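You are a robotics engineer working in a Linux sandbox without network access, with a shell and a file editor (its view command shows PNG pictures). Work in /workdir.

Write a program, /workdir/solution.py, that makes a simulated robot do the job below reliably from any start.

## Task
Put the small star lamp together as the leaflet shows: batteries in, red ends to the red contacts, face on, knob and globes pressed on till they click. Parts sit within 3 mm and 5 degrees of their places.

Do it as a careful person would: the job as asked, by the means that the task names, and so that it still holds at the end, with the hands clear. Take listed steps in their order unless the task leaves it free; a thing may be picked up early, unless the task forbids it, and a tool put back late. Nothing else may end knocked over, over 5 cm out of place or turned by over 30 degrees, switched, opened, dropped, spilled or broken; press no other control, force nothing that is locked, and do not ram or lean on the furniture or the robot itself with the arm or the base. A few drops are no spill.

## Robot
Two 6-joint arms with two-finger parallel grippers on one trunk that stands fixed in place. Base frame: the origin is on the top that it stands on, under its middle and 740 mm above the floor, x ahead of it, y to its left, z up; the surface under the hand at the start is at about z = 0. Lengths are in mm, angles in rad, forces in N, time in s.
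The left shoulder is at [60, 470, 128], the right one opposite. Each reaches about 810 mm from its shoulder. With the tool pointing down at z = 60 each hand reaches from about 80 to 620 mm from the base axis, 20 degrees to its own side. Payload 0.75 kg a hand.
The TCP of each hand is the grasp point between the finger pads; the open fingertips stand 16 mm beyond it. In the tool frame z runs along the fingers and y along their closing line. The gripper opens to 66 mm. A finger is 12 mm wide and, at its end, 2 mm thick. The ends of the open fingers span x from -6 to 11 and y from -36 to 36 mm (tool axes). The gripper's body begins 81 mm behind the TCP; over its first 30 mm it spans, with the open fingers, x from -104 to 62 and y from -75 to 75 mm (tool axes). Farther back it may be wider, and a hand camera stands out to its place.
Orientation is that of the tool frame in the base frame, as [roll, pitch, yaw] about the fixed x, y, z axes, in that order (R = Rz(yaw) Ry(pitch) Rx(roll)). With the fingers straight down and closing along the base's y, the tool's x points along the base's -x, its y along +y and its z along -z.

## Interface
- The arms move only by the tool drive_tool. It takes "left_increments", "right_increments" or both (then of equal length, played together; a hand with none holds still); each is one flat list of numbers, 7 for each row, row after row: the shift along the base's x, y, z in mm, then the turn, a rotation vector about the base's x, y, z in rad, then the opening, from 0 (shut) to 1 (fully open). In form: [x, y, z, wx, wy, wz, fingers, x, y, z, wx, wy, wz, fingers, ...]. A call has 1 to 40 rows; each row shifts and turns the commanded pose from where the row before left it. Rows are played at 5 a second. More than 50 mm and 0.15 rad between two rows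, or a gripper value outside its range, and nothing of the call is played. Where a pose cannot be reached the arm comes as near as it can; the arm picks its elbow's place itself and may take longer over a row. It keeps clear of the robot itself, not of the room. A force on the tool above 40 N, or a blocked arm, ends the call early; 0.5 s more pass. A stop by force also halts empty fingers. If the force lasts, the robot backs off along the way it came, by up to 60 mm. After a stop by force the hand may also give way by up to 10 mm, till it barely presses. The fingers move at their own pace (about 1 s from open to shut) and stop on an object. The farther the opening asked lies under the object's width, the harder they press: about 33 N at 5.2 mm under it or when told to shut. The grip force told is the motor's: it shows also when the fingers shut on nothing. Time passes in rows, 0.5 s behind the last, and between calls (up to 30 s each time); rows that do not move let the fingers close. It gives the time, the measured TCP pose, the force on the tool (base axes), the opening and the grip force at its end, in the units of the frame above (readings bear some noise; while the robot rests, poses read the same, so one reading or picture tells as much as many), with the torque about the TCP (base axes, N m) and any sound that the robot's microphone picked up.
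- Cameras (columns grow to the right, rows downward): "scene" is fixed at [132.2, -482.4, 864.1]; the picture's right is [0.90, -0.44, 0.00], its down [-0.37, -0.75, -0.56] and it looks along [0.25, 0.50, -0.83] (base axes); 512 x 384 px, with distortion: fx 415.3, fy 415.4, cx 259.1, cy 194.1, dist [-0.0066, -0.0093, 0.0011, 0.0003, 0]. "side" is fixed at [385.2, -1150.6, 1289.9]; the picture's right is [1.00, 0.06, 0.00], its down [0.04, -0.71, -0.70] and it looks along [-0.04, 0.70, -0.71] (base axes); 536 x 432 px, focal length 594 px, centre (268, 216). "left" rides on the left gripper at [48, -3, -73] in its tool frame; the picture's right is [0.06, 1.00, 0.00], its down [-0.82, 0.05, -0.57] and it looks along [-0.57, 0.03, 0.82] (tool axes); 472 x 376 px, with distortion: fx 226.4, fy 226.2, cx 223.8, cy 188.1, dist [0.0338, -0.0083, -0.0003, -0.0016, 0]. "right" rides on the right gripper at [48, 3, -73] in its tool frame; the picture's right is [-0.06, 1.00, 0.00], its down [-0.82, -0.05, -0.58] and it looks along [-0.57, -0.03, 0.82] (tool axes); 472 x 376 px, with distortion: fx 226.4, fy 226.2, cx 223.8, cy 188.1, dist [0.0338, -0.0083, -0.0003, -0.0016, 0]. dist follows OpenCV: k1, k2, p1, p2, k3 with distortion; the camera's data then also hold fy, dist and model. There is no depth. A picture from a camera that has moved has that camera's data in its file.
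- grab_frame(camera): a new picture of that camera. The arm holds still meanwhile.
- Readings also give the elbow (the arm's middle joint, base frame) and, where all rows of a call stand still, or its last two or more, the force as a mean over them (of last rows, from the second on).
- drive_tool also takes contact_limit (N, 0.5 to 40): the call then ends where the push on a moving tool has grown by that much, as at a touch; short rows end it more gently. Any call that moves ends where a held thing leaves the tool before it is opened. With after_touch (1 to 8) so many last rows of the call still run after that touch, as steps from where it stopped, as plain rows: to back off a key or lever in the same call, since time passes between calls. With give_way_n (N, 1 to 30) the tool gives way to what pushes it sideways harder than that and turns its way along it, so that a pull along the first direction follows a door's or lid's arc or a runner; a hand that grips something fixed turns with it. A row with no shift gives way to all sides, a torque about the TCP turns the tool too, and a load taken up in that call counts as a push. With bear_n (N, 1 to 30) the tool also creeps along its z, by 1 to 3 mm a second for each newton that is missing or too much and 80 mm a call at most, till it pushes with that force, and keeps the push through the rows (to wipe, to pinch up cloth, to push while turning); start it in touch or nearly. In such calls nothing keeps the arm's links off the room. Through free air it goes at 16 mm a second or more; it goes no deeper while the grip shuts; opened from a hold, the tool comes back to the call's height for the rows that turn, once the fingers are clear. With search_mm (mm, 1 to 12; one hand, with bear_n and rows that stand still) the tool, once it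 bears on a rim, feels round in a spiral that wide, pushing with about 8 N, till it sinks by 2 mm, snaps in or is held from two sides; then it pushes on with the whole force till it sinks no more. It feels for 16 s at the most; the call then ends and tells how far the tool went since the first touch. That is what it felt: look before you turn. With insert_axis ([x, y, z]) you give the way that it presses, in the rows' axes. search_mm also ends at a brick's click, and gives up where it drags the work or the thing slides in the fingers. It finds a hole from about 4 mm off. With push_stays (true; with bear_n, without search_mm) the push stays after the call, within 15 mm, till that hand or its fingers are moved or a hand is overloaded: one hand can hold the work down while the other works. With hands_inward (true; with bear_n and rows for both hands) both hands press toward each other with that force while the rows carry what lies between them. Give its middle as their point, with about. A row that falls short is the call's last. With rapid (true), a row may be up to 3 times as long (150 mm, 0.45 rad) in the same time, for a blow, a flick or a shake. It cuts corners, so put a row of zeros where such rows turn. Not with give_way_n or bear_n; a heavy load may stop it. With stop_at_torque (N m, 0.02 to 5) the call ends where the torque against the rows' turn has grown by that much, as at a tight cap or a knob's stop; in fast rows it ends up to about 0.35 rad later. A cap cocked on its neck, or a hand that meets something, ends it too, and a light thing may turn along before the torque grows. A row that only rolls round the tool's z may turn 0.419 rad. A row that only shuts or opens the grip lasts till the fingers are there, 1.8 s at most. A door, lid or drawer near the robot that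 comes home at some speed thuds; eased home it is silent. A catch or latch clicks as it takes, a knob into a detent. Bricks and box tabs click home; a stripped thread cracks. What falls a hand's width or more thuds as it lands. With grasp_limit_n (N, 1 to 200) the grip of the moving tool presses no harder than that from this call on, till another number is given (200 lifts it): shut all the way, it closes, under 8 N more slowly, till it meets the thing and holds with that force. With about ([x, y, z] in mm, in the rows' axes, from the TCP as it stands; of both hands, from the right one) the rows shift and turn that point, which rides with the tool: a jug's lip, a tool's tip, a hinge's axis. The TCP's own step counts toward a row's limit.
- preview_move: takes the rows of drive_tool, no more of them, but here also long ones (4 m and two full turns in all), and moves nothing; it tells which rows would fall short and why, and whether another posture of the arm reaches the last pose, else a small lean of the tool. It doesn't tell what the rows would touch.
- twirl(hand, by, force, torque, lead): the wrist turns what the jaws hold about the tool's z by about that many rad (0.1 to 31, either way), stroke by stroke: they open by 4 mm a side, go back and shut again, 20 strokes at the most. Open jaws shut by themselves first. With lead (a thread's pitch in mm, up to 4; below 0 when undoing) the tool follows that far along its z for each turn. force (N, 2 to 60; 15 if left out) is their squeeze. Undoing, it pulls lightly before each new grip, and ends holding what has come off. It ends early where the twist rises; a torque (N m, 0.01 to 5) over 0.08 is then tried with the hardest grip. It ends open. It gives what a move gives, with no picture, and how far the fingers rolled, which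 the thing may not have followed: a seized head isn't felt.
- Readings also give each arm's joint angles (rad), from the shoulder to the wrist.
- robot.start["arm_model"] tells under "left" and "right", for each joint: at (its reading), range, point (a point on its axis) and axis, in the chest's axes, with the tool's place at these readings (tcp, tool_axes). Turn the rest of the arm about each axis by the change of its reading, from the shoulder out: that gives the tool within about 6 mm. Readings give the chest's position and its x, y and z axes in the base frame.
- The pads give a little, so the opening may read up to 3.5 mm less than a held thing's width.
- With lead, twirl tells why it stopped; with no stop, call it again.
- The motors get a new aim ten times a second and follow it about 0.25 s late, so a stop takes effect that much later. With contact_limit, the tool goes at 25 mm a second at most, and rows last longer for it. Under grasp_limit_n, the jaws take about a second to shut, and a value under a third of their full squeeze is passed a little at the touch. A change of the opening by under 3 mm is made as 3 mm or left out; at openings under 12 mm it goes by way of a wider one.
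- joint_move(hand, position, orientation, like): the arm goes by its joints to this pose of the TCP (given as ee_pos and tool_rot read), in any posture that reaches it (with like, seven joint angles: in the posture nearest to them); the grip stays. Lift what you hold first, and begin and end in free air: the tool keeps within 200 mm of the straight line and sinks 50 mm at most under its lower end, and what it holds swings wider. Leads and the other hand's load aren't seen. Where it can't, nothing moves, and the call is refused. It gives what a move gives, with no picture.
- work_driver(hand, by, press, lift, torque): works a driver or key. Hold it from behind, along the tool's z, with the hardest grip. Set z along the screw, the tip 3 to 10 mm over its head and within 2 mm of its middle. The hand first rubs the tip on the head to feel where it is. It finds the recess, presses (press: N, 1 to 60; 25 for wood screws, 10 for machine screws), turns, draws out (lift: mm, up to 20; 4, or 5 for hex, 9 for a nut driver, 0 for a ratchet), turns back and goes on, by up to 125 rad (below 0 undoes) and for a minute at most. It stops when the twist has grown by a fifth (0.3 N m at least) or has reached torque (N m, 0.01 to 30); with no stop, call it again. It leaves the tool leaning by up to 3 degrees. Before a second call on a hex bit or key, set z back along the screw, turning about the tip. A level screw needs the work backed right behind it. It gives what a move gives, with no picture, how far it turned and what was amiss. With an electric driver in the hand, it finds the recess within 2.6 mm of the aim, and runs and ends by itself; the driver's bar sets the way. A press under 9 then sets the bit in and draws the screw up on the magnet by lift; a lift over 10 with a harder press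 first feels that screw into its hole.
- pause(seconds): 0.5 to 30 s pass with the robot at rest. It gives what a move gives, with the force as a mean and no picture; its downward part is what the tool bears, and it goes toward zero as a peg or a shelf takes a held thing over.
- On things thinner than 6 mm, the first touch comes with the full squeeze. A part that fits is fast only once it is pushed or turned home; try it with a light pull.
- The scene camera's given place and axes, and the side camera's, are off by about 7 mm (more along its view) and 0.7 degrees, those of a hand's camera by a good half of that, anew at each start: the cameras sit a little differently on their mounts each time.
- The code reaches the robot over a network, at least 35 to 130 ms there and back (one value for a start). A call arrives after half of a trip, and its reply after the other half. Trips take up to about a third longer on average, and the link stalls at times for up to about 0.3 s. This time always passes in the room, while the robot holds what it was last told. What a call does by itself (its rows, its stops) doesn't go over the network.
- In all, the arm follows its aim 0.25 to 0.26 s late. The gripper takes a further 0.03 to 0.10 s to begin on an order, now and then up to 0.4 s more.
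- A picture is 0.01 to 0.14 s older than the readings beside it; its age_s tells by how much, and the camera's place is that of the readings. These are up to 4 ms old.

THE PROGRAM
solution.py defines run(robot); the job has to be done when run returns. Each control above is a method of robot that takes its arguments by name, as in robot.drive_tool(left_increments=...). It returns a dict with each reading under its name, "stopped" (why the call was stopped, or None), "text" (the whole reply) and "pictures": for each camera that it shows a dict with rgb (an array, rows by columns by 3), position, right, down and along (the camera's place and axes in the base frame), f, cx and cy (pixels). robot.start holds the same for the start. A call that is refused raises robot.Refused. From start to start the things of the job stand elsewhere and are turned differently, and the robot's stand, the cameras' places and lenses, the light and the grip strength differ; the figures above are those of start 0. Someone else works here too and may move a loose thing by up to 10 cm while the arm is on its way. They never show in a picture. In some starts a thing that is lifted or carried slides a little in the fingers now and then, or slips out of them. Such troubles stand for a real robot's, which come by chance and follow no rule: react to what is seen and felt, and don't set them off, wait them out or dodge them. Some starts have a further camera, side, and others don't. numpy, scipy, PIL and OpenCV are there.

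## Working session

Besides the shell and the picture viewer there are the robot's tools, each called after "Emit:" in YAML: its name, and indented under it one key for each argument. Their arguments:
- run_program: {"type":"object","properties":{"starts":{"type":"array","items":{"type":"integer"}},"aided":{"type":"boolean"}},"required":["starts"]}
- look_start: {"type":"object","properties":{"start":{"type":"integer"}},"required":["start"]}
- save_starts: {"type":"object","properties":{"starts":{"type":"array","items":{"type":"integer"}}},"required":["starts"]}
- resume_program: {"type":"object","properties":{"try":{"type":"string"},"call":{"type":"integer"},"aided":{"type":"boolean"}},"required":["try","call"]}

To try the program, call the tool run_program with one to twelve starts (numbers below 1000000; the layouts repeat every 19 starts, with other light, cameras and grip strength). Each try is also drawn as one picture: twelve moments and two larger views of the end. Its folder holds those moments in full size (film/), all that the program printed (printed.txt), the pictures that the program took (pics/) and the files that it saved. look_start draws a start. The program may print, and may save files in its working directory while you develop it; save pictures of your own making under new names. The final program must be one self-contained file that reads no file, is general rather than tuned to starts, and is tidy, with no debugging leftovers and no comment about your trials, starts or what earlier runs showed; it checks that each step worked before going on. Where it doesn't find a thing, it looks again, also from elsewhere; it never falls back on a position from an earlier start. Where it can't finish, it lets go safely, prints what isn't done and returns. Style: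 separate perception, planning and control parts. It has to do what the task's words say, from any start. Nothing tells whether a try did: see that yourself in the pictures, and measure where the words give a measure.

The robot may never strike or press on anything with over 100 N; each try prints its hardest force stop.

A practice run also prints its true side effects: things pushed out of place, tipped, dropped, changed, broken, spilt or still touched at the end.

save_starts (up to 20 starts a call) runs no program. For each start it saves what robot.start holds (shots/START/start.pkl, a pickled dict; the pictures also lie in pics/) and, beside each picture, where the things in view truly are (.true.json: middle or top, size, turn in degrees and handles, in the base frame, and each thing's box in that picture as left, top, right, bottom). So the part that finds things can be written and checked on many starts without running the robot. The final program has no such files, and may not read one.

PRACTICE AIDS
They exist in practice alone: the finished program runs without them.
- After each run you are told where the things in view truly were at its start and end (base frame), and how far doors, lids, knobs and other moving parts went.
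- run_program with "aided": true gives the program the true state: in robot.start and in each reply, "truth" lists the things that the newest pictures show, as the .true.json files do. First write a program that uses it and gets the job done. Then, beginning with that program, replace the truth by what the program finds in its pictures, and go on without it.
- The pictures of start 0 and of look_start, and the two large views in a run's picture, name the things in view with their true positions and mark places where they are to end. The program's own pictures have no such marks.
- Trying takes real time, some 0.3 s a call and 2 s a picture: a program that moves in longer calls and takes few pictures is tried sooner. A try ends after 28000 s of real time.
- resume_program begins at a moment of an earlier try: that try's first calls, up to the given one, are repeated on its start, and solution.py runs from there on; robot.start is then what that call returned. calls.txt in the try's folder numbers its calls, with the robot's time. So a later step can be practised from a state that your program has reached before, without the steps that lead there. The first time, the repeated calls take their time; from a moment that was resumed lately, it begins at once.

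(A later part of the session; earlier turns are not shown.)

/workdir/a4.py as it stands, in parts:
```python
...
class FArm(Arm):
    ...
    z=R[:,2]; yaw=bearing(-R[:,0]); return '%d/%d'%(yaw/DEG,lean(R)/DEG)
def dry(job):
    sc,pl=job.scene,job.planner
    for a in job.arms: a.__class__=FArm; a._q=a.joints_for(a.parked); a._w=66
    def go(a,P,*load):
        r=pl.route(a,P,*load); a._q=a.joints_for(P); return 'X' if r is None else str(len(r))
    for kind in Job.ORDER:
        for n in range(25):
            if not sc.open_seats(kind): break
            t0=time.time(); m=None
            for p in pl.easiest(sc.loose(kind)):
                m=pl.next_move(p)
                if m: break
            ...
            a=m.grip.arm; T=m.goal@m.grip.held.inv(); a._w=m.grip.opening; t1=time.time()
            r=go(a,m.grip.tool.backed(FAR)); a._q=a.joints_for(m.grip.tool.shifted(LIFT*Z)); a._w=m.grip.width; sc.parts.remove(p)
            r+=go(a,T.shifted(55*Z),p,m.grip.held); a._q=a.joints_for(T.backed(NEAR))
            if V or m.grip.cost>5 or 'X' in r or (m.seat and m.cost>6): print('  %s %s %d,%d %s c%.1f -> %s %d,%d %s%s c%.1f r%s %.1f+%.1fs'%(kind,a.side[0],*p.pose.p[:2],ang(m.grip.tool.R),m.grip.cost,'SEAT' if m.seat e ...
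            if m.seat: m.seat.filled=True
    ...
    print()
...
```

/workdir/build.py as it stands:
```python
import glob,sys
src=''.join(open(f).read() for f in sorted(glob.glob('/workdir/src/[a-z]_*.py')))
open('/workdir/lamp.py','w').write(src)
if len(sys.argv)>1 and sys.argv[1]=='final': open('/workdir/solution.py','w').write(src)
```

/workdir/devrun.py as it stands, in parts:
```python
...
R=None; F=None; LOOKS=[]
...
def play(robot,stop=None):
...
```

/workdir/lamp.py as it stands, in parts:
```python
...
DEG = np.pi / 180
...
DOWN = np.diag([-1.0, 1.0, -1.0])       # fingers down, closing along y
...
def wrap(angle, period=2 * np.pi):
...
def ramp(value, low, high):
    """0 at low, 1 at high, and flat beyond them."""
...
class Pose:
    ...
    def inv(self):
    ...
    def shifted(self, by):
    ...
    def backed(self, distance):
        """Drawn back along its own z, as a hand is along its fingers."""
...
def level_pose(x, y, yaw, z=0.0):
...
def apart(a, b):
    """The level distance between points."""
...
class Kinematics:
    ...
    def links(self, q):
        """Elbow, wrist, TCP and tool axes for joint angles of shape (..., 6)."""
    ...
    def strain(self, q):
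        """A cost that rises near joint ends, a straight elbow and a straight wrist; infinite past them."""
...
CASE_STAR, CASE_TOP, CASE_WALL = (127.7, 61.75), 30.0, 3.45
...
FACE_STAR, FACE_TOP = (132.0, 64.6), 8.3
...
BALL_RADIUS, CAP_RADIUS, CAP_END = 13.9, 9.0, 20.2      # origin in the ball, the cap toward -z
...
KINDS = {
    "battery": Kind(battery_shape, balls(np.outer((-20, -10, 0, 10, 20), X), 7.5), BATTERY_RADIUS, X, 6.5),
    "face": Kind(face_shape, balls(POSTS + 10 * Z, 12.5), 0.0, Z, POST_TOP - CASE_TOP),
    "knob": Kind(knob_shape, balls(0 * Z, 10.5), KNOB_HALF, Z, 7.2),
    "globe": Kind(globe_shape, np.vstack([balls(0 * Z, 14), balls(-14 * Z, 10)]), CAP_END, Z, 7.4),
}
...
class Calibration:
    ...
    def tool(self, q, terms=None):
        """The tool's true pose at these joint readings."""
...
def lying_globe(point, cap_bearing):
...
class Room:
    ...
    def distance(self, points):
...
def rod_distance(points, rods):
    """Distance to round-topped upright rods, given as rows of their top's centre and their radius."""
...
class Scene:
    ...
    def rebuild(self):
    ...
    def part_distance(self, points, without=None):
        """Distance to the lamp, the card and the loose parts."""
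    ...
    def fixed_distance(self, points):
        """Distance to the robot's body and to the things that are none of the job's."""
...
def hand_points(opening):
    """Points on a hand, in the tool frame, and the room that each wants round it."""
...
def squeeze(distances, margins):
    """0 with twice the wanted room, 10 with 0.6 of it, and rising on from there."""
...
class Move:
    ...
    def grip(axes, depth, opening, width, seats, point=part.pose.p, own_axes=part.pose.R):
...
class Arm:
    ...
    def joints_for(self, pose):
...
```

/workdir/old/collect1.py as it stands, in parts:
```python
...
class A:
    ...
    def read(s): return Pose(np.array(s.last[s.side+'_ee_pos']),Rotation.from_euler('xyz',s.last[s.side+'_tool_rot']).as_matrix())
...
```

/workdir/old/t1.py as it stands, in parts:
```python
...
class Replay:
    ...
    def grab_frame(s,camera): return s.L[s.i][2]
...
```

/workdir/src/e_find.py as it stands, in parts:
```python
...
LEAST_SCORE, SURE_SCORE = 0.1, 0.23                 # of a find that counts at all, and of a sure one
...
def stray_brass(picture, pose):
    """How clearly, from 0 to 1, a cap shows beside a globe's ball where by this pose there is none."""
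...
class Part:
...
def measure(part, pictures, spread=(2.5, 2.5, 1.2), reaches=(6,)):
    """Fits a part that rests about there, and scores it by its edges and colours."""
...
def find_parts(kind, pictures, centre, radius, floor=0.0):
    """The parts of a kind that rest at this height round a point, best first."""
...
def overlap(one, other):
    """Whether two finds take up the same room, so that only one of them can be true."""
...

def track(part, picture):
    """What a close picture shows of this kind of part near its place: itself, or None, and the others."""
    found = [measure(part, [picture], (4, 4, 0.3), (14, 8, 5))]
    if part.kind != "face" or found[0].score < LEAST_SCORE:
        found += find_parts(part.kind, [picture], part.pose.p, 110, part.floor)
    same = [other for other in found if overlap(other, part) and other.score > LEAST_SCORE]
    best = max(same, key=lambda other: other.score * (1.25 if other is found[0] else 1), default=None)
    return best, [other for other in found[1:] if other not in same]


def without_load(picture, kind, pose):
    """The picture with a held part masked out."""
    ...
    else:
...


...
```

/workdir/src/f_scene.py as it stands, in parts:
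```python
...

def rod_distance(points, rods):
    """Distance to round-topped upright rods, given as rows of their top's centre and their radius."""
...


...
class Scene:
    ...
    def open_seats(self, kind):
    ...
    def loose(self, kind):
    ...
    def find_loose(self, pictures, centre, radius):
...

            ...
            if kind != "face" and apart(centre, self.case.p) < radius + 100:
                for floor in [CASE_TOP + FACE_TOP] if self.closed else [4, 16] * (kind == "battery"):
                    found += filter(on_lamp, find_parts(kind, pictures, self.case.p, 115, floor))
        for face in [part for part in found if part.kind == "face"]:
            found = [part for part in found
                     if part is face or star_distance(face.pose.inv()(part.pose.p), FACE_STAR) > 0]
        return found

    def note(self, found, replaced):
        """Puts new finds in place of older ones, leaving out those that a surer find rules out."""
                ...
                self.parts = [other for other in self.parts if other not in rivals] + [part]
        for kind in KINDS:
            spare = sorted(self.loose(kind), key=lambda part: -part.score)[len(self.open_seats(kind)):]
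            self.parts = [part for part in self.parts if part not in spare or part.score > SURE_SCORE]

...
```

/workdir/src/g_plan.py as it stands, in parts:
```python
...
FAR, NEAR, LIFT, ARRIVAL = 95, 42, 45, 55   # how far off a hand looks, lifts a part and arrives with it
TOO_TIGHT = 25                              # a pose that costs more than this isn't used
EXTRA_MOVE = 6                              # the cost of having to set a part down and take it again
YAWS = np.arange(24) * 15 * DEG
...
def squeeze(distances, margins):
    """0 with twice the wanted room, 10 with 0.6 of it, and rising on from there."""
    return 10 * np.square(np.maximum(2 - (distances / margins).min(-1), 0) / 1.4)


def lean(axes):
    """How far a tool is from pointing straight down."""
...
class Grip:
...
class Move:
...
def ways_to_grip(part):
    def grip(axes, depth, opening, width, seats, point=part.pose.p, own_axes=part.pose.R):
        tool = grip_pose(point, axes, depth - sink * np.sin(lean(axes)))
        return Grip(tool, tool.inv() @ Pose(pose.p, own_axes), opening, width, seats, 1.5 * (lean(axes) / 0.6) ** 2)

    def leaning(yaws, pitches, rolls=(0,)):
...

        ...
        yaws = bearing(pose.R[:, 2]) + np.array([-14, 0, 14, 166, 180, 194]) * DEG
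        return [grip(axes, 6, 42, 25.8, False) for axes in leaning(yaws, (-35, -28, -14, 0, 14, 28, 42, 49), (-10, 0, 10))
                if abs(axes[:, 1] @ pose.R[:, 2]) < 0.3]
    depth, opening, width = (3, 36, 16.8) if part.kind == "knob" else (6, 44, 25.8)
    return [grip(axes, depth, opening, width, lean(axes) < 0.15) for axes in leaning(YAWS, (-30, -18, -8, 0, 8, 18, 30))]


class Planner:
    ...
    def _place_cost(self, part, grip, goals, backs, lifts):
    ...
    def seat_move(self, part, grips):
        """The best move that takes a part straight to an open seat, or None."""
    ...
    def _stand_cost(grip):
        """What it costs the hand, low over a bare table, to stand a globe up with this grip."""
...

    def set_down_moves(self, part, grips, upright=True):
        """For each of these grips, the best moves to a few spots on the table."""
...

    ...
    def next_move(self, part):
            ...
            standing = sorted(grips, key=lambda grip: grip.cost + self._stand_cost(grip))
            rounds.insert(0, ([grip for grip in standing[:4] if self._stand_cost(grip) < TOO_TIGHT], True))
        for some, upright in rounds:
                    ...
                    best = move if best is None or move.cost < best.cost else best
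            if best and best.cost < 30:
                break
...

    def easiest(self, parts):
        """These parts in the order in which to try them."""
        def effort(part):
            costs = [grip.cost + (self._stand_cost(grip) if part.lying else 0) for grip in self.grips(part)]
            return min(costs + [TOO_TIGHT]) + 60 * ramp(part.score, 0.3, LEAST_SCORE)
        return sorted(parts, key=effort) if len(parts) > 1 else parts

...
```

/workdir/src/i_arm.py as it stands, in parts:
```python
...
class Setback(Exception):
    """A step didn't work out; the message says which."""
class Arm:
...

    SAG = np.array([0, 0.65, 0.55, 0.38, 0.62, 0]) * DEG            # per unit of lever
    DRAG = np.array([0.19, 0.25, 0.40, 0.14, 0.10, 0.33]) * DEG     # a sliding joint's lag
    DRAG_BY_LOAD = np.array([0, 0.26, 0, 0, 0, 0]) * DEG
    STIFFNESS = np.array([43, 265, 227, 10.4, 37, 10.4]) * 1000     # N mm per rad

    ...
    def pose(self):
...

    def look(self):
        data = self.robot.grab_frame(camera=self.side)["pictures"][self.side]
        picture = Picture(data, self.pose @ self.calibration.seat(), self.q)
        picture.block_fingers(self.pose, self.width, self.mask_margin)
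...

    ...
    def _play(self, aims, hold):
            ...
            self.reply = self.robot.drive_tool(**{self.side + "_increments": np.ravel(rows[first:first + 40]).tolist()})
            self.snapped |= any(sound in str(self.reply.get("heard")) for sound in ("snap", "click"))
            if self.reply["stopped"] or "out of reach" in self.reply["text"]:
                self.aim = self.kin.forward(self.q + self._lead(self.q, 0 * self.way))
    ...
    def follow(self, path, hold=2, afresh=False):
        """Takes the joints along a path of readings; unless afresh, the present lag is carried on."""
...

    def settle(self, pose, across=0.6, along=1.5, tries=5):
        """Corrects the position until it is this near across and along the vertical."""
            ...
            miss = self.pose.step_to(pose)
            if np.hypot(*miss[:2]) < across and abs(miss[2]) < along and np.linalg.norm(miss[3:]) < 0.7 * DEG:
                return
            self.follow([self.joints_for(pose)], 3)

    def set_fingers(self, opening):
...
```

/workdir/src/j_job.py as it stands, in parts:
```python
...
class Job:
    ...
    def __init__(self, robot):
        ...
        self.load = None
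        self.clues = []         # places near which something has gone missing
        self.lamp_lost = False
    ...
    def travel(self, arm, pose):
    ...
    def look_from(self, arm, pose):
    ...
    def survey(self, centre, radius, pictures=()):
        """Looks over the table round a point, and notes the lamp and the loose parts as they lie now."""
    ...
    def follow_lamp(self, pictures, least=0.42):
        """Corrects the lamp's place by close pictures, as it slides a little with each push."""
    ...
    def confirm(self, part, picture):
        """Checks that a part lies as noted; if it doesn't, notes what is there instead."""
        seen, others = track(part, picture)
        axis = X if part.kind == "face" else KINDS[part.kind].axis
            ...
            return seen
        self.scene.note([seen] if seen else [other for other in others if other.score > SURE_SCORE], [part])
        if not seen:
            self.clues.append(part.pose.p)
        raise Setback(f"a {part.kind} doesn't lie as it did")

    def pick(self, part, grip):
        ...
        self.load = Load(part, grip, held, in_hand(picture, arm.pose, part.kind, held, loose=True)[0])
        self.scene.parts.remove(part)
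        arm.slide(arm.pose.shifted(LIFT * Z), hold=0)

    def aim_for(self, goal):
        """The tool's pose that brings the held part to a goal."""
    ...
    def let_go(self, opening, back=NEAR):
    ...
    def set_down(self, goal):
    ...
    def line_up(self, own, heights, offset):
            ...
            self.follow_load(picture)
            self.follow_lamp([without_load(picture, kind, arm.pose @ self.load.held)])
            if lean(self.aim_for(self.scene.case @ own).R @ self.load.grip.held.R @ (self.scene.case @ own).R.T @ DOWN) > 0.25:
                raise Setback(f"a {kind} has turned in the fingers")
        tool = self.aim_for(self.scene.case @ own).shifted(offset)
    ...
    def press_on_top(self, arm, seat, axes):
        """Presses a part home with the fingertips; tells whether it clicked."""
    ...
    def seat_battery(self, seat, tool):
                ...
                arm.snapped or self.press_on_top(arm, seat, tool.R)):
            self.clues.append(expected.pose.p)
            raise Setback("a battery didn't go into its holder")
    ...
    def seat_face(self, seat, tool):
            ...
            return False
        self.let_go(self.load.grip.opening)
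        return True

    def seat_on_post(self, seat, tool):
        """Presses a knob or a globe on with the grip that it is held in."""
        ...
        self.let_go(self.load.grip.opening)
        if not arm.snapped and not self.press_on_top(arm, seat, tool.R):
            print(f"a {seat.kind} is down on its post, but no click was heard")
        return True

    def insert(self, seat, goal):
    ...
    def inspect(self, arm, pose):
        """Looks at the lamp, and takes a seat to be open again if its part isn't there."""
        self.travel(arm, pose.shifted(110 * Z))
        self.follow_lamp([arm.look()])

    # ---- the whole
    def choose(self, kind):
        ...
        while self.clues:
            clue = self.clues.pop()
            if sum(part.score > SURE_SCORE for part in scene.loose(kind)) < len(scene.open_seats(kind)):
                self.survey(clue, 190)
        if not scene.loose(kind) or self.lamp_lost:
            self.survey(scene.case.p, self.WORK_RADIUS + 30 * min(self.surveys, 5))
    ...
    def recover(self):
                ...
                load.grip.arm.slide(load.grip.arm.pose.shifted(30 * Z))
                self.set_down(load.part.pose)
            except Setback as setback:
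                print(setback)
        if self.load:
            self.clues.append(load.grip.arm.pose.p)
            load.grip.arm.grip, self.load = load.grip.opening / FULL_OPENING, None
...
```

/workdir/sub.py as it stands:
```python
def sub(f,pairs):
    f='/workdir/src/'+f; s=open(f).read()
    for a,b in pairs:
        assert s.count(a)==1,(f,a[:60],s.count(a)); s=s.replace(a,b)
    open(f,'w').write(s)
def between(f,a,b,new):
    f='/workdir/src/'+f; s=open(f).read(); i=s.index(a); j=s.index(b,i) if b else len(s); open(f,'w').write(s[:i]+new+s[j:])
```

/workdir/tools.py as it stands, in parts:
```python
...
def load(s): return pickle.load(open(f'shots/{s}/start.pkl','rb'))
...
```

View /workdir/v/a.png

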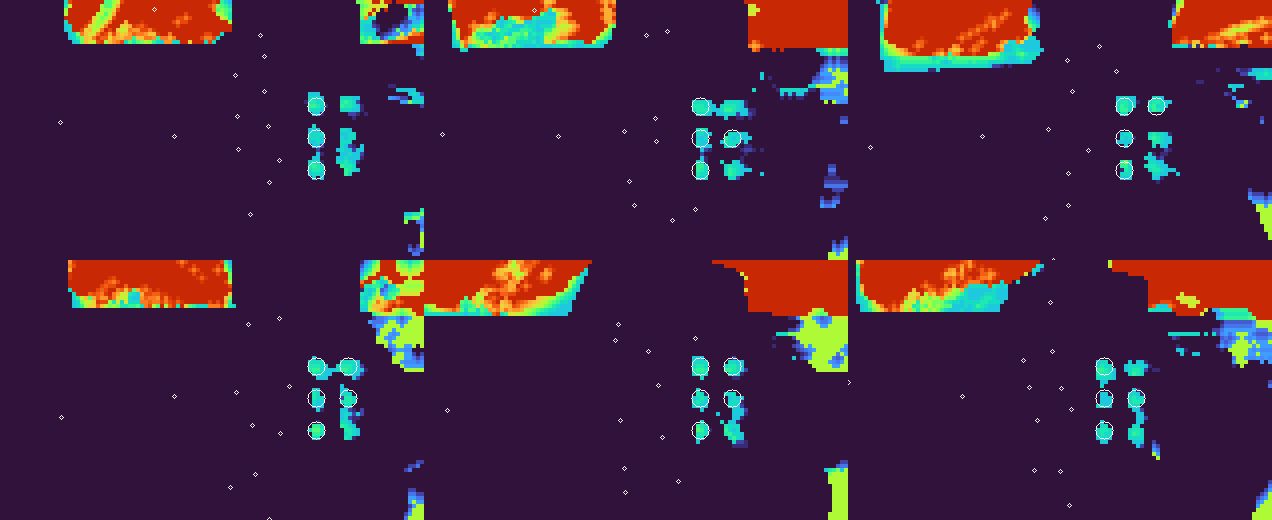

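```bash
cd /workdir && python3 - <<'E'
s=open('a4.py').read()
s=s.replace("def dry(job):","""def parts_of(job,a,tool,opening,part,backs):
    sc=job.scene; pts,m=hand_points(opening); out=[]
    for P in [tool.backed(b) for b in backs]+[tool.shifted(LIFT*Z)]:
        q=a.joints_for(P); X_=P(pts); el,wr=a.kin.links(q)[:2]; fa=wr+(el-wr)*np.array([0,.3])[:,None]
        low=np.maximum(a.kin.range[:,0]+.12,[-9,-9,a.kin.crook+.3,-1.6,.25,-9]); high=np.minimum(a.kin.range[:,1]-.12,[9,9,9,1.6,9,9])
        out.append((a.kin.strain(q),squeeze(X_[:,2],m),squeeze(sc.part_distance(X_,part),m),squeeze(rod_distance(X_,sc.body),m+1),squeeze(sc.room.distance(X_),m+1),squeeze(sc.fixed_distance(fa)-30,12),np.minimum(q-low,high-q).argmin()))
    out=np.array(out,float); return ' '.join('%s%.0f@%d'%(n,out[:,i].max(),out[:,i].argmax()) for i,n in enumerate(['j%d:'%(out[out[:,0].argmax(),6]+1),'table','parts','body','room','arm']) if out[:,i].max()>1)
def dry(job):""")
s=s.replace("            r=go(a,m.grip.tool.backed(FAR));","            why=parts_of(job,a,m.grip.tool,m.grip.opening,p,(0,22,55,FAR))+' | '+parts_of(job,a,T,m.grip.opening,p,(0,NEAR))\n            r=go(a,m.grip.tool.backed(FAR));")
s=s.replace("c%.1f r%s %.1f+%.1fs'","c%.1f r%s %s'").replace("m.cost,r,t1-t0,time.time()-t1))","m.cost,r,why))")
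open('a4.py','w').write(s)
E
python3 a4.py q 0 1 5 7 > o1.txt & python3 a4.py v 9 > o2.txt; wait; cat o1.txt o2.txt; python3 -c "
from a3 import *
j,_=pickle.load(open('job_0.pkl','rb')); print(j.arms[0].kin.range.T.round(2).tolist(),j.arms[0].kin.crook)"
```

```text
0
    battery 2 moves    face 1 moves    knob 1 moves  globe r 370,-181 108/27 c14.2 -> put 190,-210 15/48 c25.1 r22 parts13@0 | 
  globe r 576,-242 -2/49 c9.2 -> put 190,-210 0/48 lying c39.6 r22 parts2@0 room2@0 | 
    globe 15 moves
  time 8
1
  battery r 575,-204 -178/27 c12.5 -> put 100,-60 -59/29 c28.1 r21 room11@0 | 
    battery 4 moves    face 1 moves    knob 1 moves  globe r 139,-119 110/29 c10.5 -> put 220,-60 92/52 c27.8 r11 table4@0 body5@0 | table2@0
  globe r 201,-114 -63/29 c11.6 -> put 130,-60 177/52 c25.0 r11 table4@0 room10@1 | table2@0
  globe r 564,-150 -69/10 c8.8 -> put 130,-60 88/11 lying c39.7 r22 room8@3 | 
  globe r 130,-60 0/27 c7.7 -> put 130,-60 116/50 c18.3 r22 parts7@0 | 
    globe 14 moves
  time 10
5
    battery 3 moves    face 1 moves    knob 1 moves  globe r 539,-228 -114/27 c10.7 -> put 130,-60 144/50 c22.9 r22 room10@3 | 
  globe r 285,-196 2/29 c9.9 -> put 130,-60 177/53 c24.2 r21 table4@0 room5@0 | table3@0
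    globe 12 moves
  time 6
7
    battery 2 moves    face 1 moves    knob 1 moves  globe r 335,-318 161/27 c20.2 -> put 550,-270 44/50 c32.7 r12 room19@0 | 
  globe l 130,90 -76/27 c8.0 -> put 130,90 -116/50 c18.6 r22 parts6@0 | 
    globe 13 moves
  time 7
9
  battery l 251,-86 -96/12 c0.6 -> SEAT 281,69 179/0 c0.8 r12  | 
  battery r 453,-74 -179/0 c0.2 -> put 130,30 14/0 c9.5 r12  | 
  battery l 130,30 14/0 c0.2 -> SEAT 323,69 0/0 c0.3 r22  | 
    battery 3 moves  face l 281,359 -105/0 c0.1 -> SEAT 302,69 -15/0 c0.2 r21  | 
    face 1 moves  knob r 493,-82 45/7 c0.1 -> SEAT 259,69 74/7 c0.3 r21  | 
    knob 1 moves  globe l 99,-227 -92/42 c3.6 -> put 130,90 110/37 c14.4 r12  | 
  globe l 130,90 -75/0 c0.0 -> SEAT 302,69 -60/0 c0.0 r21  | 
  globe r 132,-91 81/27 c4.8 -> put 190,-90 -176/50 c15.8 r11 parts1@0 body2@0 | 
  globe r 190,-90 75/0 c0.0 -> SEAT 325,-2 59/0 c0.0 r11  | 
  globe r 339,-185 67/14 c0.3 -> put 280,-120 0/14 lying c25.8 r11  | 
  globe r 280,-120 0/42 c2.5 -> put 280,-120 164/35 c10.9 r21  | 
  globe r 280,-120 59/0 c0.0 -> SEAT 241,25 74/0 c0.0 r11  | 
  globe r 455,-278 50/14 c5.8 -> put 160,-90 16/17 lying c33.6 r11 room5@0 | 
  globe r 160,-90 -150/35 c1.8 -> put 160,-90 165/42 c12.4 r32  | 
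  globe l 160,-90 -75/7 c0.1 -> SEAT 241,114 -60/7 c0.2 r12  | 
  globe r 211,-195 94/14 c0.3 -> put 160,-90 106/15 lying c27.9 r11  | 
  globe r 160,-90 -46/27 c1.3 -> put 160,-90 168/50 c13.2 r11  | 
  globe l 160,-90 -75/7 c0.1 -> SEAT 326,141 -45/7 c0.2 r12  | 
  globe r 71,-99 38/49 c4.3 -> put 130,-60 -4/30 c12.8 r22  | 
  globe l 130,-60 -45/0 c0.1 -> SEAT 378,69 -45/0 c0.1 r12  | 
    globe 15 moves
  time 10
[[-3.05, -1.82, 0.03, -3.05, -1.83, -3.05], [3.05, 1.22, 3.11, 3.05, 2.2, 3.05]] 0.19575540690289306
```

```bash
cd /workdir && python3 - <<'E'
from sub import *
sub('g_plan.py',[('TOO_TIGHT = 25 ','TOO_TIGHT = 50 '),
('''"""0 with twice the wanted room, 10 with 0.6 of it, and rising on from there."""
    return 10 *''','''"""0 with twice the wanted room, 20 with 0.6 of it, and rising on from there."""
    return 20 *'''),
("if self._stand_cost(grip) < TOO_TIGHT], True))","if self._stand_cost(grip) < TOO_TIGHT / 2], True))"),
("if best and best.cost < 30:","if best and best.cost < 24:"),
])
sub('i_arm.py',[('''    def settle(self, pose, across=0.6, along=1.5, tries=5):''','''    def settle(self, pose, across=0.8, along=1.5, tries=7):'''),
('''np.linalg.norm(miss[3:]) < 0.7 * DEG:
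                return
            self.follow([self.joints_for(pose)], 3)
''','''np.linalg.norm(miss[3:]) < 1.3 * DEG:
                return
            q = self.q
            step = self.joints_for(pose) - q
            self.follow([q + 0.85 * step * (np.abs(step) > self.PLAY)], 3)
'''),
('''    DRAG = np.array([0.19, 0.25, 0.40, 0.14, 0.10, 0.33]) * DEG     # a sliding joint's lag
''','''    DRAG = np.array([0.19, 0.25, 0.40, 0.09, 0.07, 0.18]) * DEG     # a sliding joint's lag
'''),
('''    STIFFNESS =''','''    PLAY = np.array([0.05, 0.06, 0.06, 0.12, 0.08, 0.5]) * DEG      # errors not worth correcting
    STIFFNESS ='''),
('''        data = self.robot.grab_frame(camera=self.side)["pictures"][self.side]
''','''        reply = self.robot.grab_frame(camera=self.side)
        self._listen(reply)
        data = reply["pictures"][self.side]
'''),
('''            self.snapped |= any(sound in str(self.reply.get("heard")) for sound in ("snap", "click"))
''','''            self._listen(self.reply)
'''),
('''    def look(self):''','''    def _listen(self, reply):
        self.snapped |= any(sound in str(reply.get("heard")) for sound in ("snap", "click"))

    def look(self):'''),
])
sub('j_job.py',[('''# places near which something has gone missing''','''# places and radii within which something has to be looked for'''),
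('''        self.scene.note([seen] if seen else [other for other in others if other.score > SURE_SCORE], [part])
        if not seen:
            self.clues.append(part.pose.p)
        raise''','''        self.scene.parts.remove(part)
        self.clues.append((seen.pose.p, 60) if seen else (part.pose.p, 150))
        raise'''),
('''"""Checks that a part lies as noted; if it doesn't, notes what is there instead."""
        seen, others = track(part, picture)''','''"""The part as the picture shows it, provided that it lies as noted."""
        seen = track(part, picture)'''),
('''            self.clues.append(expected.pose.p)''','''            self.clues.append((expected.pose.p, 130))'''),
('''            self.clues.append(load.grip.arm.pose.p)''','''            self.clues.append((load.grip.arm.pose.p, 190))'''),
('''                self.set_down(load.part.pose)
''','''                self.set_down(load.part.pose)
                self.clues.append((load.part.pose.p, 60))
'''),
('''            clue = self.clues.pop()
            if sum(part.score > SURE_SCORE for part in scene.loose(kind)) < len(scene.open_seats(kind)):
                self.survey(clue, 190)
''','''            self.survey(*self.clues.pop())
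'''),
('''            self.follow_lamp([without_load(picture, kind, arm.pose @ self.load.held)])
            if lean(self.aim_for(self.scene.case @ own).R @ self.load.grip.held.R @ (self.scene.case @ own).R.T @ DOWN) > 0.25:
                raise''','''            part = arm.pose @ self.load.held
            self.follow_lamp([without_load(picture, kind, part)])
            axis = KINDS[kind].axis
            if (self.load.held.R @ axis) @ (self.load.grip.held.R @ axis) < 0.96 or (
                    kind == "globe" and height == heights[0] and stray_brass(picture, part) > 0.5):
                raise'''),
('''        if not arm.snapped and not self.press_on_top(arm, seat, tool.R):
            print(f"a {seat.kind} is down on its post, but no click was heard")
        return True
''','''        if not (arm.snapped or self.press_on_top(arm, seat, tool.R)):
            self.clues.append((tool.p, 130))
            raise Setback(f"a {seat.kind} didn't click")
        return True
'''),
('''        self.let_go(self.load.grip.opening)
        return True

    def seat_on_post''','''        self.let_go(self.load.grip.opening, FAR)
        seat.filled = True
        self.follow_lamp([arm.look()])
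        return True

    def seat_on_post'''),
('''        """Looks at the lamp, and takes a seat to be open again if its part isn't there."""
        self.travel(arm, pose.shifted(110 * Z))
        self.follow_lamp([arm.look()])
''','''        """Looks at the case before the face, once in the hand, hides it."""
        self.follow_lamp([self.look_from(arm, pose.shifted(110 * Z))])
'''),
])
between('e_find.py','def track(','def without_load','''def track(part, picture):
    """The part as a close picture shows it near its place, or None."""
    again = measure(part, [picture], (4, 4, 0.3), (14, 8, 5))
    found = [again]
    if part.kind != "face" or again.score < LEAST_SCORE:
        found += find_parts(part.kind, [picture], part.pose.p, 110 if part.kind == "face" else 30, part.floor)
    return max((other for other in found if overlap(other, part) and other.score > LEAST_SCORE),
               key=lambda other: other.score * (1.25 if other is again else 1), default=None)


''')
sub('f_scene.py',[('''                for floor in [CASE_TOP + FACE_TOP] if self.closed else [4, 16] * (kind == "battery"):
                    found += filter(on_lamp, find_parts(kind, pictures, self.case.p, 115, floor))
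''','''                for floor in [CASE_TOP + FACE_TOP] if self.closed else [4, 16] * (kind == "battery"):
                    found += filter(on_lamp, find_parts(kind, pictures, self.case.p, 115, floor))
                perched = [measure(Part(kind, (self.case @ seat.pose).shifted(4 * Z)), pictures, (1.5, 1.5, 3))
                           for seat in self.open_seats(kind) if self.closed or kind == "battery"]
                found += [part for part in perched if part.score > SURE_SCORE]
'''),
('''        for kind in KINDS:
            spare =''','''        for seat, part in itertools.product(self.seats, list(self.parts)):
            if part.kind == seat.kind and is_home(part, self.case @ seat.pose):
                seat.filled = True
                self.parts.remove(part)
        for kind in KINDS:
            spare ='''),
('''def rod_distance(''','''def is_home(part, home):
    axis = KINDS[part.kind].axis
    return np.linalg.norm(part.pose.p - home.p) < 2 and (part.pose.R @ axis) @ (home.R @ axis) > 0.99


def rod_distance('''),
])
E
sed -i "s/hook(lamp,'track',after=.*/hook(lamp,'track',after=lambda r,p,pic:T('  track',pp(r),r.pose.p-p.pose.p if r else ''))/" devrun.py
python3 build.py; python3 a4.py q 0 1 5 7 > o1.txt & python3 a4.py q 9 12 16 > o2.txt; wait; cat o1.txt o2.txt
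cat > solution.py <<'E'
import sys; sys.path.insert(0,'/workdir')
import devrun
def run(robot): devrun.play(robot)
E
```

```text
0
    battery 2 moves    face 1 moves    knob 1 moves  globe r 190,-210 30/27 c12.1 -> put 130,-180 116/50 c23.3 r12 parts11@0 | 
  globe r 576,-242 -2/49 c14.8 -> put 190,-210 0/48 lying c45.7 r22 table1@0 parts5@0 room5@0 | table1@0
  globe l 130,-90 -106/42 c9.3 -> put 130,90 162/36 c19.8 r22 parts6@0 | table1@0
    globe 16 moves
  time 9
1
  battery r 575,-204 -178/27 c23.8 -> put 100,-60 -59/29 c40.3 r21 room23@0 | 
    battery 4 moves    face 1 moves    knob 1 moves  globe r 297,-177 175/27 c5.2 -> put 40,-120 7/51 c19.9 r11 room3@0 | table2@0
  globe r 201,-114 -63/29 c21.9 -> put 130,-60 177/52 c37.7 r21 table7@0 room21@1 | table5@0
  globe r 564,-150 -69/10 c17.2 -> put 130,-60 88/11 lying c49.9 r22 room17@3 | table2@0
    globe 16 moves
  time 10
5
    battery 3 moves    face 1 moves    knob 1 moves  globe r 223,-144 -68/42 c5.3 -> put 130,-60 -2/36 c15.4 r21 j5:1@3 parts1@1 | 
    globe 14 moves
  time 9
7
    battery 2 moves    face 1 moves    knob 1 moves  globe r 239,-224 129/27 c5.2 -> put 280,-240 17/50 c16.7 r11 parts4@0 | table1@0
  globe r 335,-318 168/36 c30.3 -> put 220,-270 159/46 c40.8 r12 table9@0 room20@0 | 
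  globe l 130,90 -76/27 c14.4 -> put 130,90 -116/50 c25.3 r22 parts12@0 body1@0 | 
    globe 13 moves
  time 9
9
    battery 3 moves    face 1 moves    knob 1 moves  globe r 132,-91 81/27 c8.2 -> put 190,-90 -176/50 c19.5 r11 parts3@0 body4@0 | 
  globe r 71,-99 38/49 c5.4 -> put 130,-60 10/30 c13.9 r22 table1@0 | 
  globe r 455,-278 64/27 c8.0 -> put 220,-60 -148/29 lying c111.5 r22 j5:2@3 room5@0 | 
  globe r 100,-90 43/42 c6.4 -> put 100,-90 -2/36 c18.9 r22 body4@0 | table1@0
  globe l 130,-60 75/27 c9.0 -> put 70,120 -63/50 c20.9 r23 parts6@0 body2@0 | 
    globe 16 moves
  time 10
12
    battery 2 moves    face 1 moves    knob 1 moves    globe 14 moves
  time 7
16
    battery 3 moves    face 1 moves    knob 1 moves    globe 15 moves
  time 9
```

```bash
cd /workdir && python3 - <<'E'
from sub import *
sub('g_plan.py',[('''        return [grip(axes, 6, 42, 25.8, False) for axes in leaning(yaws, (-35, -28, -14, 0, 14, 28, 42, 49), (-10, 0, 10))
                if abs(axes[:, 1] @ pose.R[:, 2]) < 0.3]
''','''        return [grip(axes, depth, opening, 25.8, False) for depth, opening, roll in ((6, 42, 10), (4.5, 35, 17))
                for axes in leaning(yaws, (-35, -28, -14, 0, 14, 28, 42, 49), (-roll, 0, roll))
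                if abs(axes[:, 1] @ pose.R[:, 2]) < 0.3]
'''),
('''        return Grip(tool, tool.inv() @ Pose(pose.p, own_axes), opening, width, seats, 1.5 * (lean(axes) / 0.6) ** 2)
''','''        cost = 1.5 * (lean(axes) / 0.6) ** 2 + 4 * (opening < width + 12)
        return Grip(tool, tool.inv() @ Pose(pose.p, own_axes), opening, width, seats, cost)
'''),
('''    return [grip(axes, depth, opening, width, lean(axes) < 0.15) for axes in leaning(YAWS, (-30, -18, -8, 0, 8, 18, 30))]
''','''    return [grip(axes, depth, opening, width, lean(axes) < 0.15) for opening in (opening, width + 10)
            for axes in leaning(YAWS, (-30, -18, -8, 0, 8, 18, 30))]
'''),
('''        """These parts in the order in which to try them."""''','''        """These parts in the order in which to try them; one that is already on its way comes first."""'''),
('''+ 60 * ramp(part.score, 0.3, LEAST_SCORE)''','''+ 60 * ramp(part.score, 0.3, LEAST_SCORE) - 30 * (part.score == 1)'''),
])
E
python3 build.py; python3 - <<'E'
from a4 import *
job,TH=pickle.load(open('job_1.pkl','rb')); job.scene.rebuild(); r=job.scene.room
S=r.field<=0
for i,j in zip(*np.nonzero(S.any(2))):
    x,y=r.cells[i,j,0,:2]
    if 60<x<530 and -255<y<250: print((int(x),int(y),int(S[i,j].sum()*10)),end='')
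print()
E
python3 a4.py q 0 1 5 7 > o1.txt & python3 a4.py q 9 12 16 > o2.txt; wait; cat o1.txt o2.txt
```

```text
0
    battery 2 moves    face 1 moves    knob 1 moves  globe r 190,-210 30/27 c12.1 -> put 130,-180 116/50 c23.3 r12 parts11@0 | 
  globe r 576,-242 163/17 c11.8 -> put 580,-330 74/16 lying c60.6 r32 room7@0 | 
  globe l 130,-90 -106/42 c9.3 -> put 130,90 162/36 c19.8 r22 parts6@0 | table1@0
    globe 17 moves
  time 16
1
  battery r 575,-204 -178/27 c23.8 -> put 100,-60 -59/29 c40.3 r21 room23@0 | 
    battery 4 moves    face 1 moves    knob 1 moves  globe r 297,-177 175/27 c5.2 -> put 40,-120 7/51 c19.9 r11 room3@0 | table2@0
  globe r 201,-114 -63/29 c21.9 -> put 130,-60 177/52 c37.7 r21 table7@0 room21@1 | table5@0
  globe r 564,-150 -69/10 c17.2 -> put 130,-60 88/11 lying c49.9 r22 room17@3 | table2@0
    globe 16 moves
  time 19
5
    battery 3 moves    face 1 moves    knob 1 moves  globe r 223,-144 -68/42 c5.3 -> put 130,-60 -2/36 c15.4 r21 j5:1@3 parts1@1 | 
    globe 14 moves
  time 19
7
    battery 2 moves    face 1 moves    knob 1 moves  globe r 239,-224 129/27 c5.2 -> put 280,-240 17/50 c16.7 r11 parts4@0 | table1@0
  globe r 335,-318 173/38 c26.3 -> put 220,-270 164/48 c37.3 r11 table13@0 room8@0 | 
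  globe l 130,90 -76/27 c14.4 -> put 130,90 -116/50 c25.3 r22 parts12@0 body1@0 | 
    globe 13 moves
  time 13
9
    battery 3 moves    face 1 moves    knob 1 moves  globe r 132,-91 81/27 c8.2 -> put 190,-90 -176/50 c19.5 r11 parts3@0 body4@0 | 
  globe r 71,-99 38/49 c5.4 -> put 130,-60 10/30 c13.9 r22 table1@0 | 
  globe r 455,-278 64/27 c8.0 -> put 220,-60 -148/29 lying c87.6 r22 j5:2@3 room5@0 | 
  globe l 130,-60 75/27 c9.0 -> put 70,120 -63/50 c20.9 r23 parts6@0 body2@0 | 
  globe l 130,-60 75/27 c9.0 -> put 70,120 -63/50 c20.9 r13 parts6@0 body2@0 | 
    globe 17 moves
  time 20
12
    battery 2 moves    face 1 moves    knob 1 moves    globe 14 moves
  time 13
16
    battery 3 moves    face 1 moves    knob 1 moves    globe 15 moves
  time 21
```

```bash
cd /workdir && python3 - <<'E'
from sub import *
between('g_plan.py','    def set_down_moves','    def easiest','''    def _standing_costs(self, globe, goals):
        """For a globe laid down at each of these goals, the least cost of a grip that stands it up."""
        grips = [grip for grip in ways_to_grip(Part("globe", goals[0]))
                 if abs(grip.held.R[1, 2]) < 0.01 and grip.cost + self._stand_cost(grip) < 5.5]
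        return np.min([self._stand_cost(grip) + self._place_cost(globe, replace(grip, arm=arm), goals, (0, 40, FAR), ())
                       for grip in grips for arm in self.arms], 0)

    def set_down_moves(self, part, grips, upright):
        """For each of these grips, the best moves to a few spots on the table."""
        moves = []
        for arm in self.arms:
            own = [grip for grip in grips if grip.arm is arm]
            spots = self.spots(part, arm) if own else []
            if not spots:
                continue
            goals = [level_pose(*spot[:2], yaw, KINDS[part.kind].rest) if upright else
                     lying_globe(spot + BALL_RADIUS * Z, yaw) for spot, _ in spots for yaw in YAWS]
            ahead = EXTRA_MOVE + np.repeat([cost for _, cost in spots], len(YAWS))
            if not upright:
                ahead += EXTRA_MOVE + 4 + self._standing_costs(part, goals)
            for grip in own:
                costs = (grip.cost + ahead + self._place_cost(part, grip, goals, (0, NEAR), (LIFT,))).reshape(len(spots), -1)
                for _ in range(3):
                    i, k = np.unravel_index(costs.argmin(), costs.shape)
                    if costs[i, k] < np.inf:
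                        moves.append(Move(part, grip, goals[i * len(YAWS) + k], None, costs[i, k]))
                    costs[i] += 1
                    costs[:, np.abs(wrap(YAWS - YAWS[k])) < 1] += 1.5
        return sorted(moves, key=lambda move: move.cost)

    def _onward_cost(self, move):
        """The cost of seating a part from where a move leaves it upright."""
        onward = self.seat_move(move.part, self.grips(Part(move.part.kind, move.goal), move.part))
        return onward.cost if onward else 2 * TOO_TIGHT + apart(move.goal.p, self.scene.case.p) / 20

    def next_move(self, part):
        """The best next move for a part: to its seat, or to where it can be taken better. None if none."""
        grips = self.grips(part)
        moves = [move for move in [self.seat_move(part, grips)] if move]
        if moves and moves[0].cost < EXTRA_MOVE + 3:
            return moves[0]
        able = grips[:3]
        if part.lying:
            able = sorted((grip for grip in grips if self._stand_cost(grip) < TOO_TIGHT / 2),
                          key=lambda grip: grip.cost + self._stand_cost(grip))[:4]
        for move in self.set_down_moves(part, able, upright=True)[:5]:
            if all(move.cost < other.cost for other in moves):
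                moves.append(replace(move, cost=move.cost + self._onward_cost(move)))
        if part.lying and all(move.cost > 3 * EXTRA_MOVE + 4 for move in moves):
            moves += self.set_down_moves(part, grips[:3], upright=False)
        return min(moves, key=lambda move: move.cost, default=None)

''')
E
python3 build.py; python3 a4.py q 0 1 5 7 > o1.txt & python3 a4.py q 9 12 16 > o2.txt; wait; cat o1.txt o2.txt
```

```text
0
    battery 2 moves    face 1 moves    knob 1 moves  globe r 576,-242 163/17 c11.8 -> put 190,-210 14/16 lying c34.8 r33 room7@0 | 
    globe 16 moves
  time 15
1
  battery r 575,-204 -178/27 c23.8 -> put 100,-60 -59/29 c40.3 r21 room23@0 | 
    battery 4 moves    face 1 moves    knob 1 moves  globe r 297,-177 175/27 c5.2 -> put 40,-120 7/51 c19.9 r11 room3@0 | table2@0
  globe r 564,-150 -69/10 c17.2 -> put 130,-90 58/11 lying c43.4 r22 room17@3 | table2@0
    globe 16 moves
  time 14
5
    battery 3 moves    face 1 moves    knob 1 moves  globe r 223,-144 -68/42 c5.3 -> put 130,-60 -2/36 c15.4 r21 j5:1@3 parts1@1 | 
    globe 14 moves
  time 14
7
    battery 2 moves    face 1 moves    knob 1 moves  globe r 239,-224 129/27 c5.2 -> put 280,-240 17/50 c16.7 r11 parts4@0 | table1@0
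  globe r 335,-318 173/38 c26.3 -> put 220,-270 164/48 c37.3 r11 table13@0 room8@0 | 
    globe 13 moves
  time 11
9
    battery 3 moves    face 1 moves    knob 1 moves  globe r 132,-91 81/27 c8.2 -> put 190,-90 -176/50 c19.5 r11 parts3@0 body4@0 | 
  globe r 71,-99 38/49 c5.4 -> put 130,-60 10/30 c13.9 r22 table1@0 | 
  globe r 455,-278 64/27 c8.0 -> put 130,-60 -103/29 lying c48.1 r22 j5:2@3 room5@0 | j5:6@0
    globe 16 moves
  time 18
12
    battery 2 moves    face 1 moves    knob 1 moves    globe 14 moves
  time 12
16
    battery 3 moves    face 1 moves    knob 1 moves    globe 15 moves
  time 17
```

```bash
cd /workdir && python3 build.py && cat solution.py && python3 -c "import lamp; print('ok')" && ls runs | tail -3
```

```text
import sys; sys.path.insert(0,'/workdir')
import devrun
def run(robot): devrun.play(robot)
ok
016_start5
016_start7
016_start9
```

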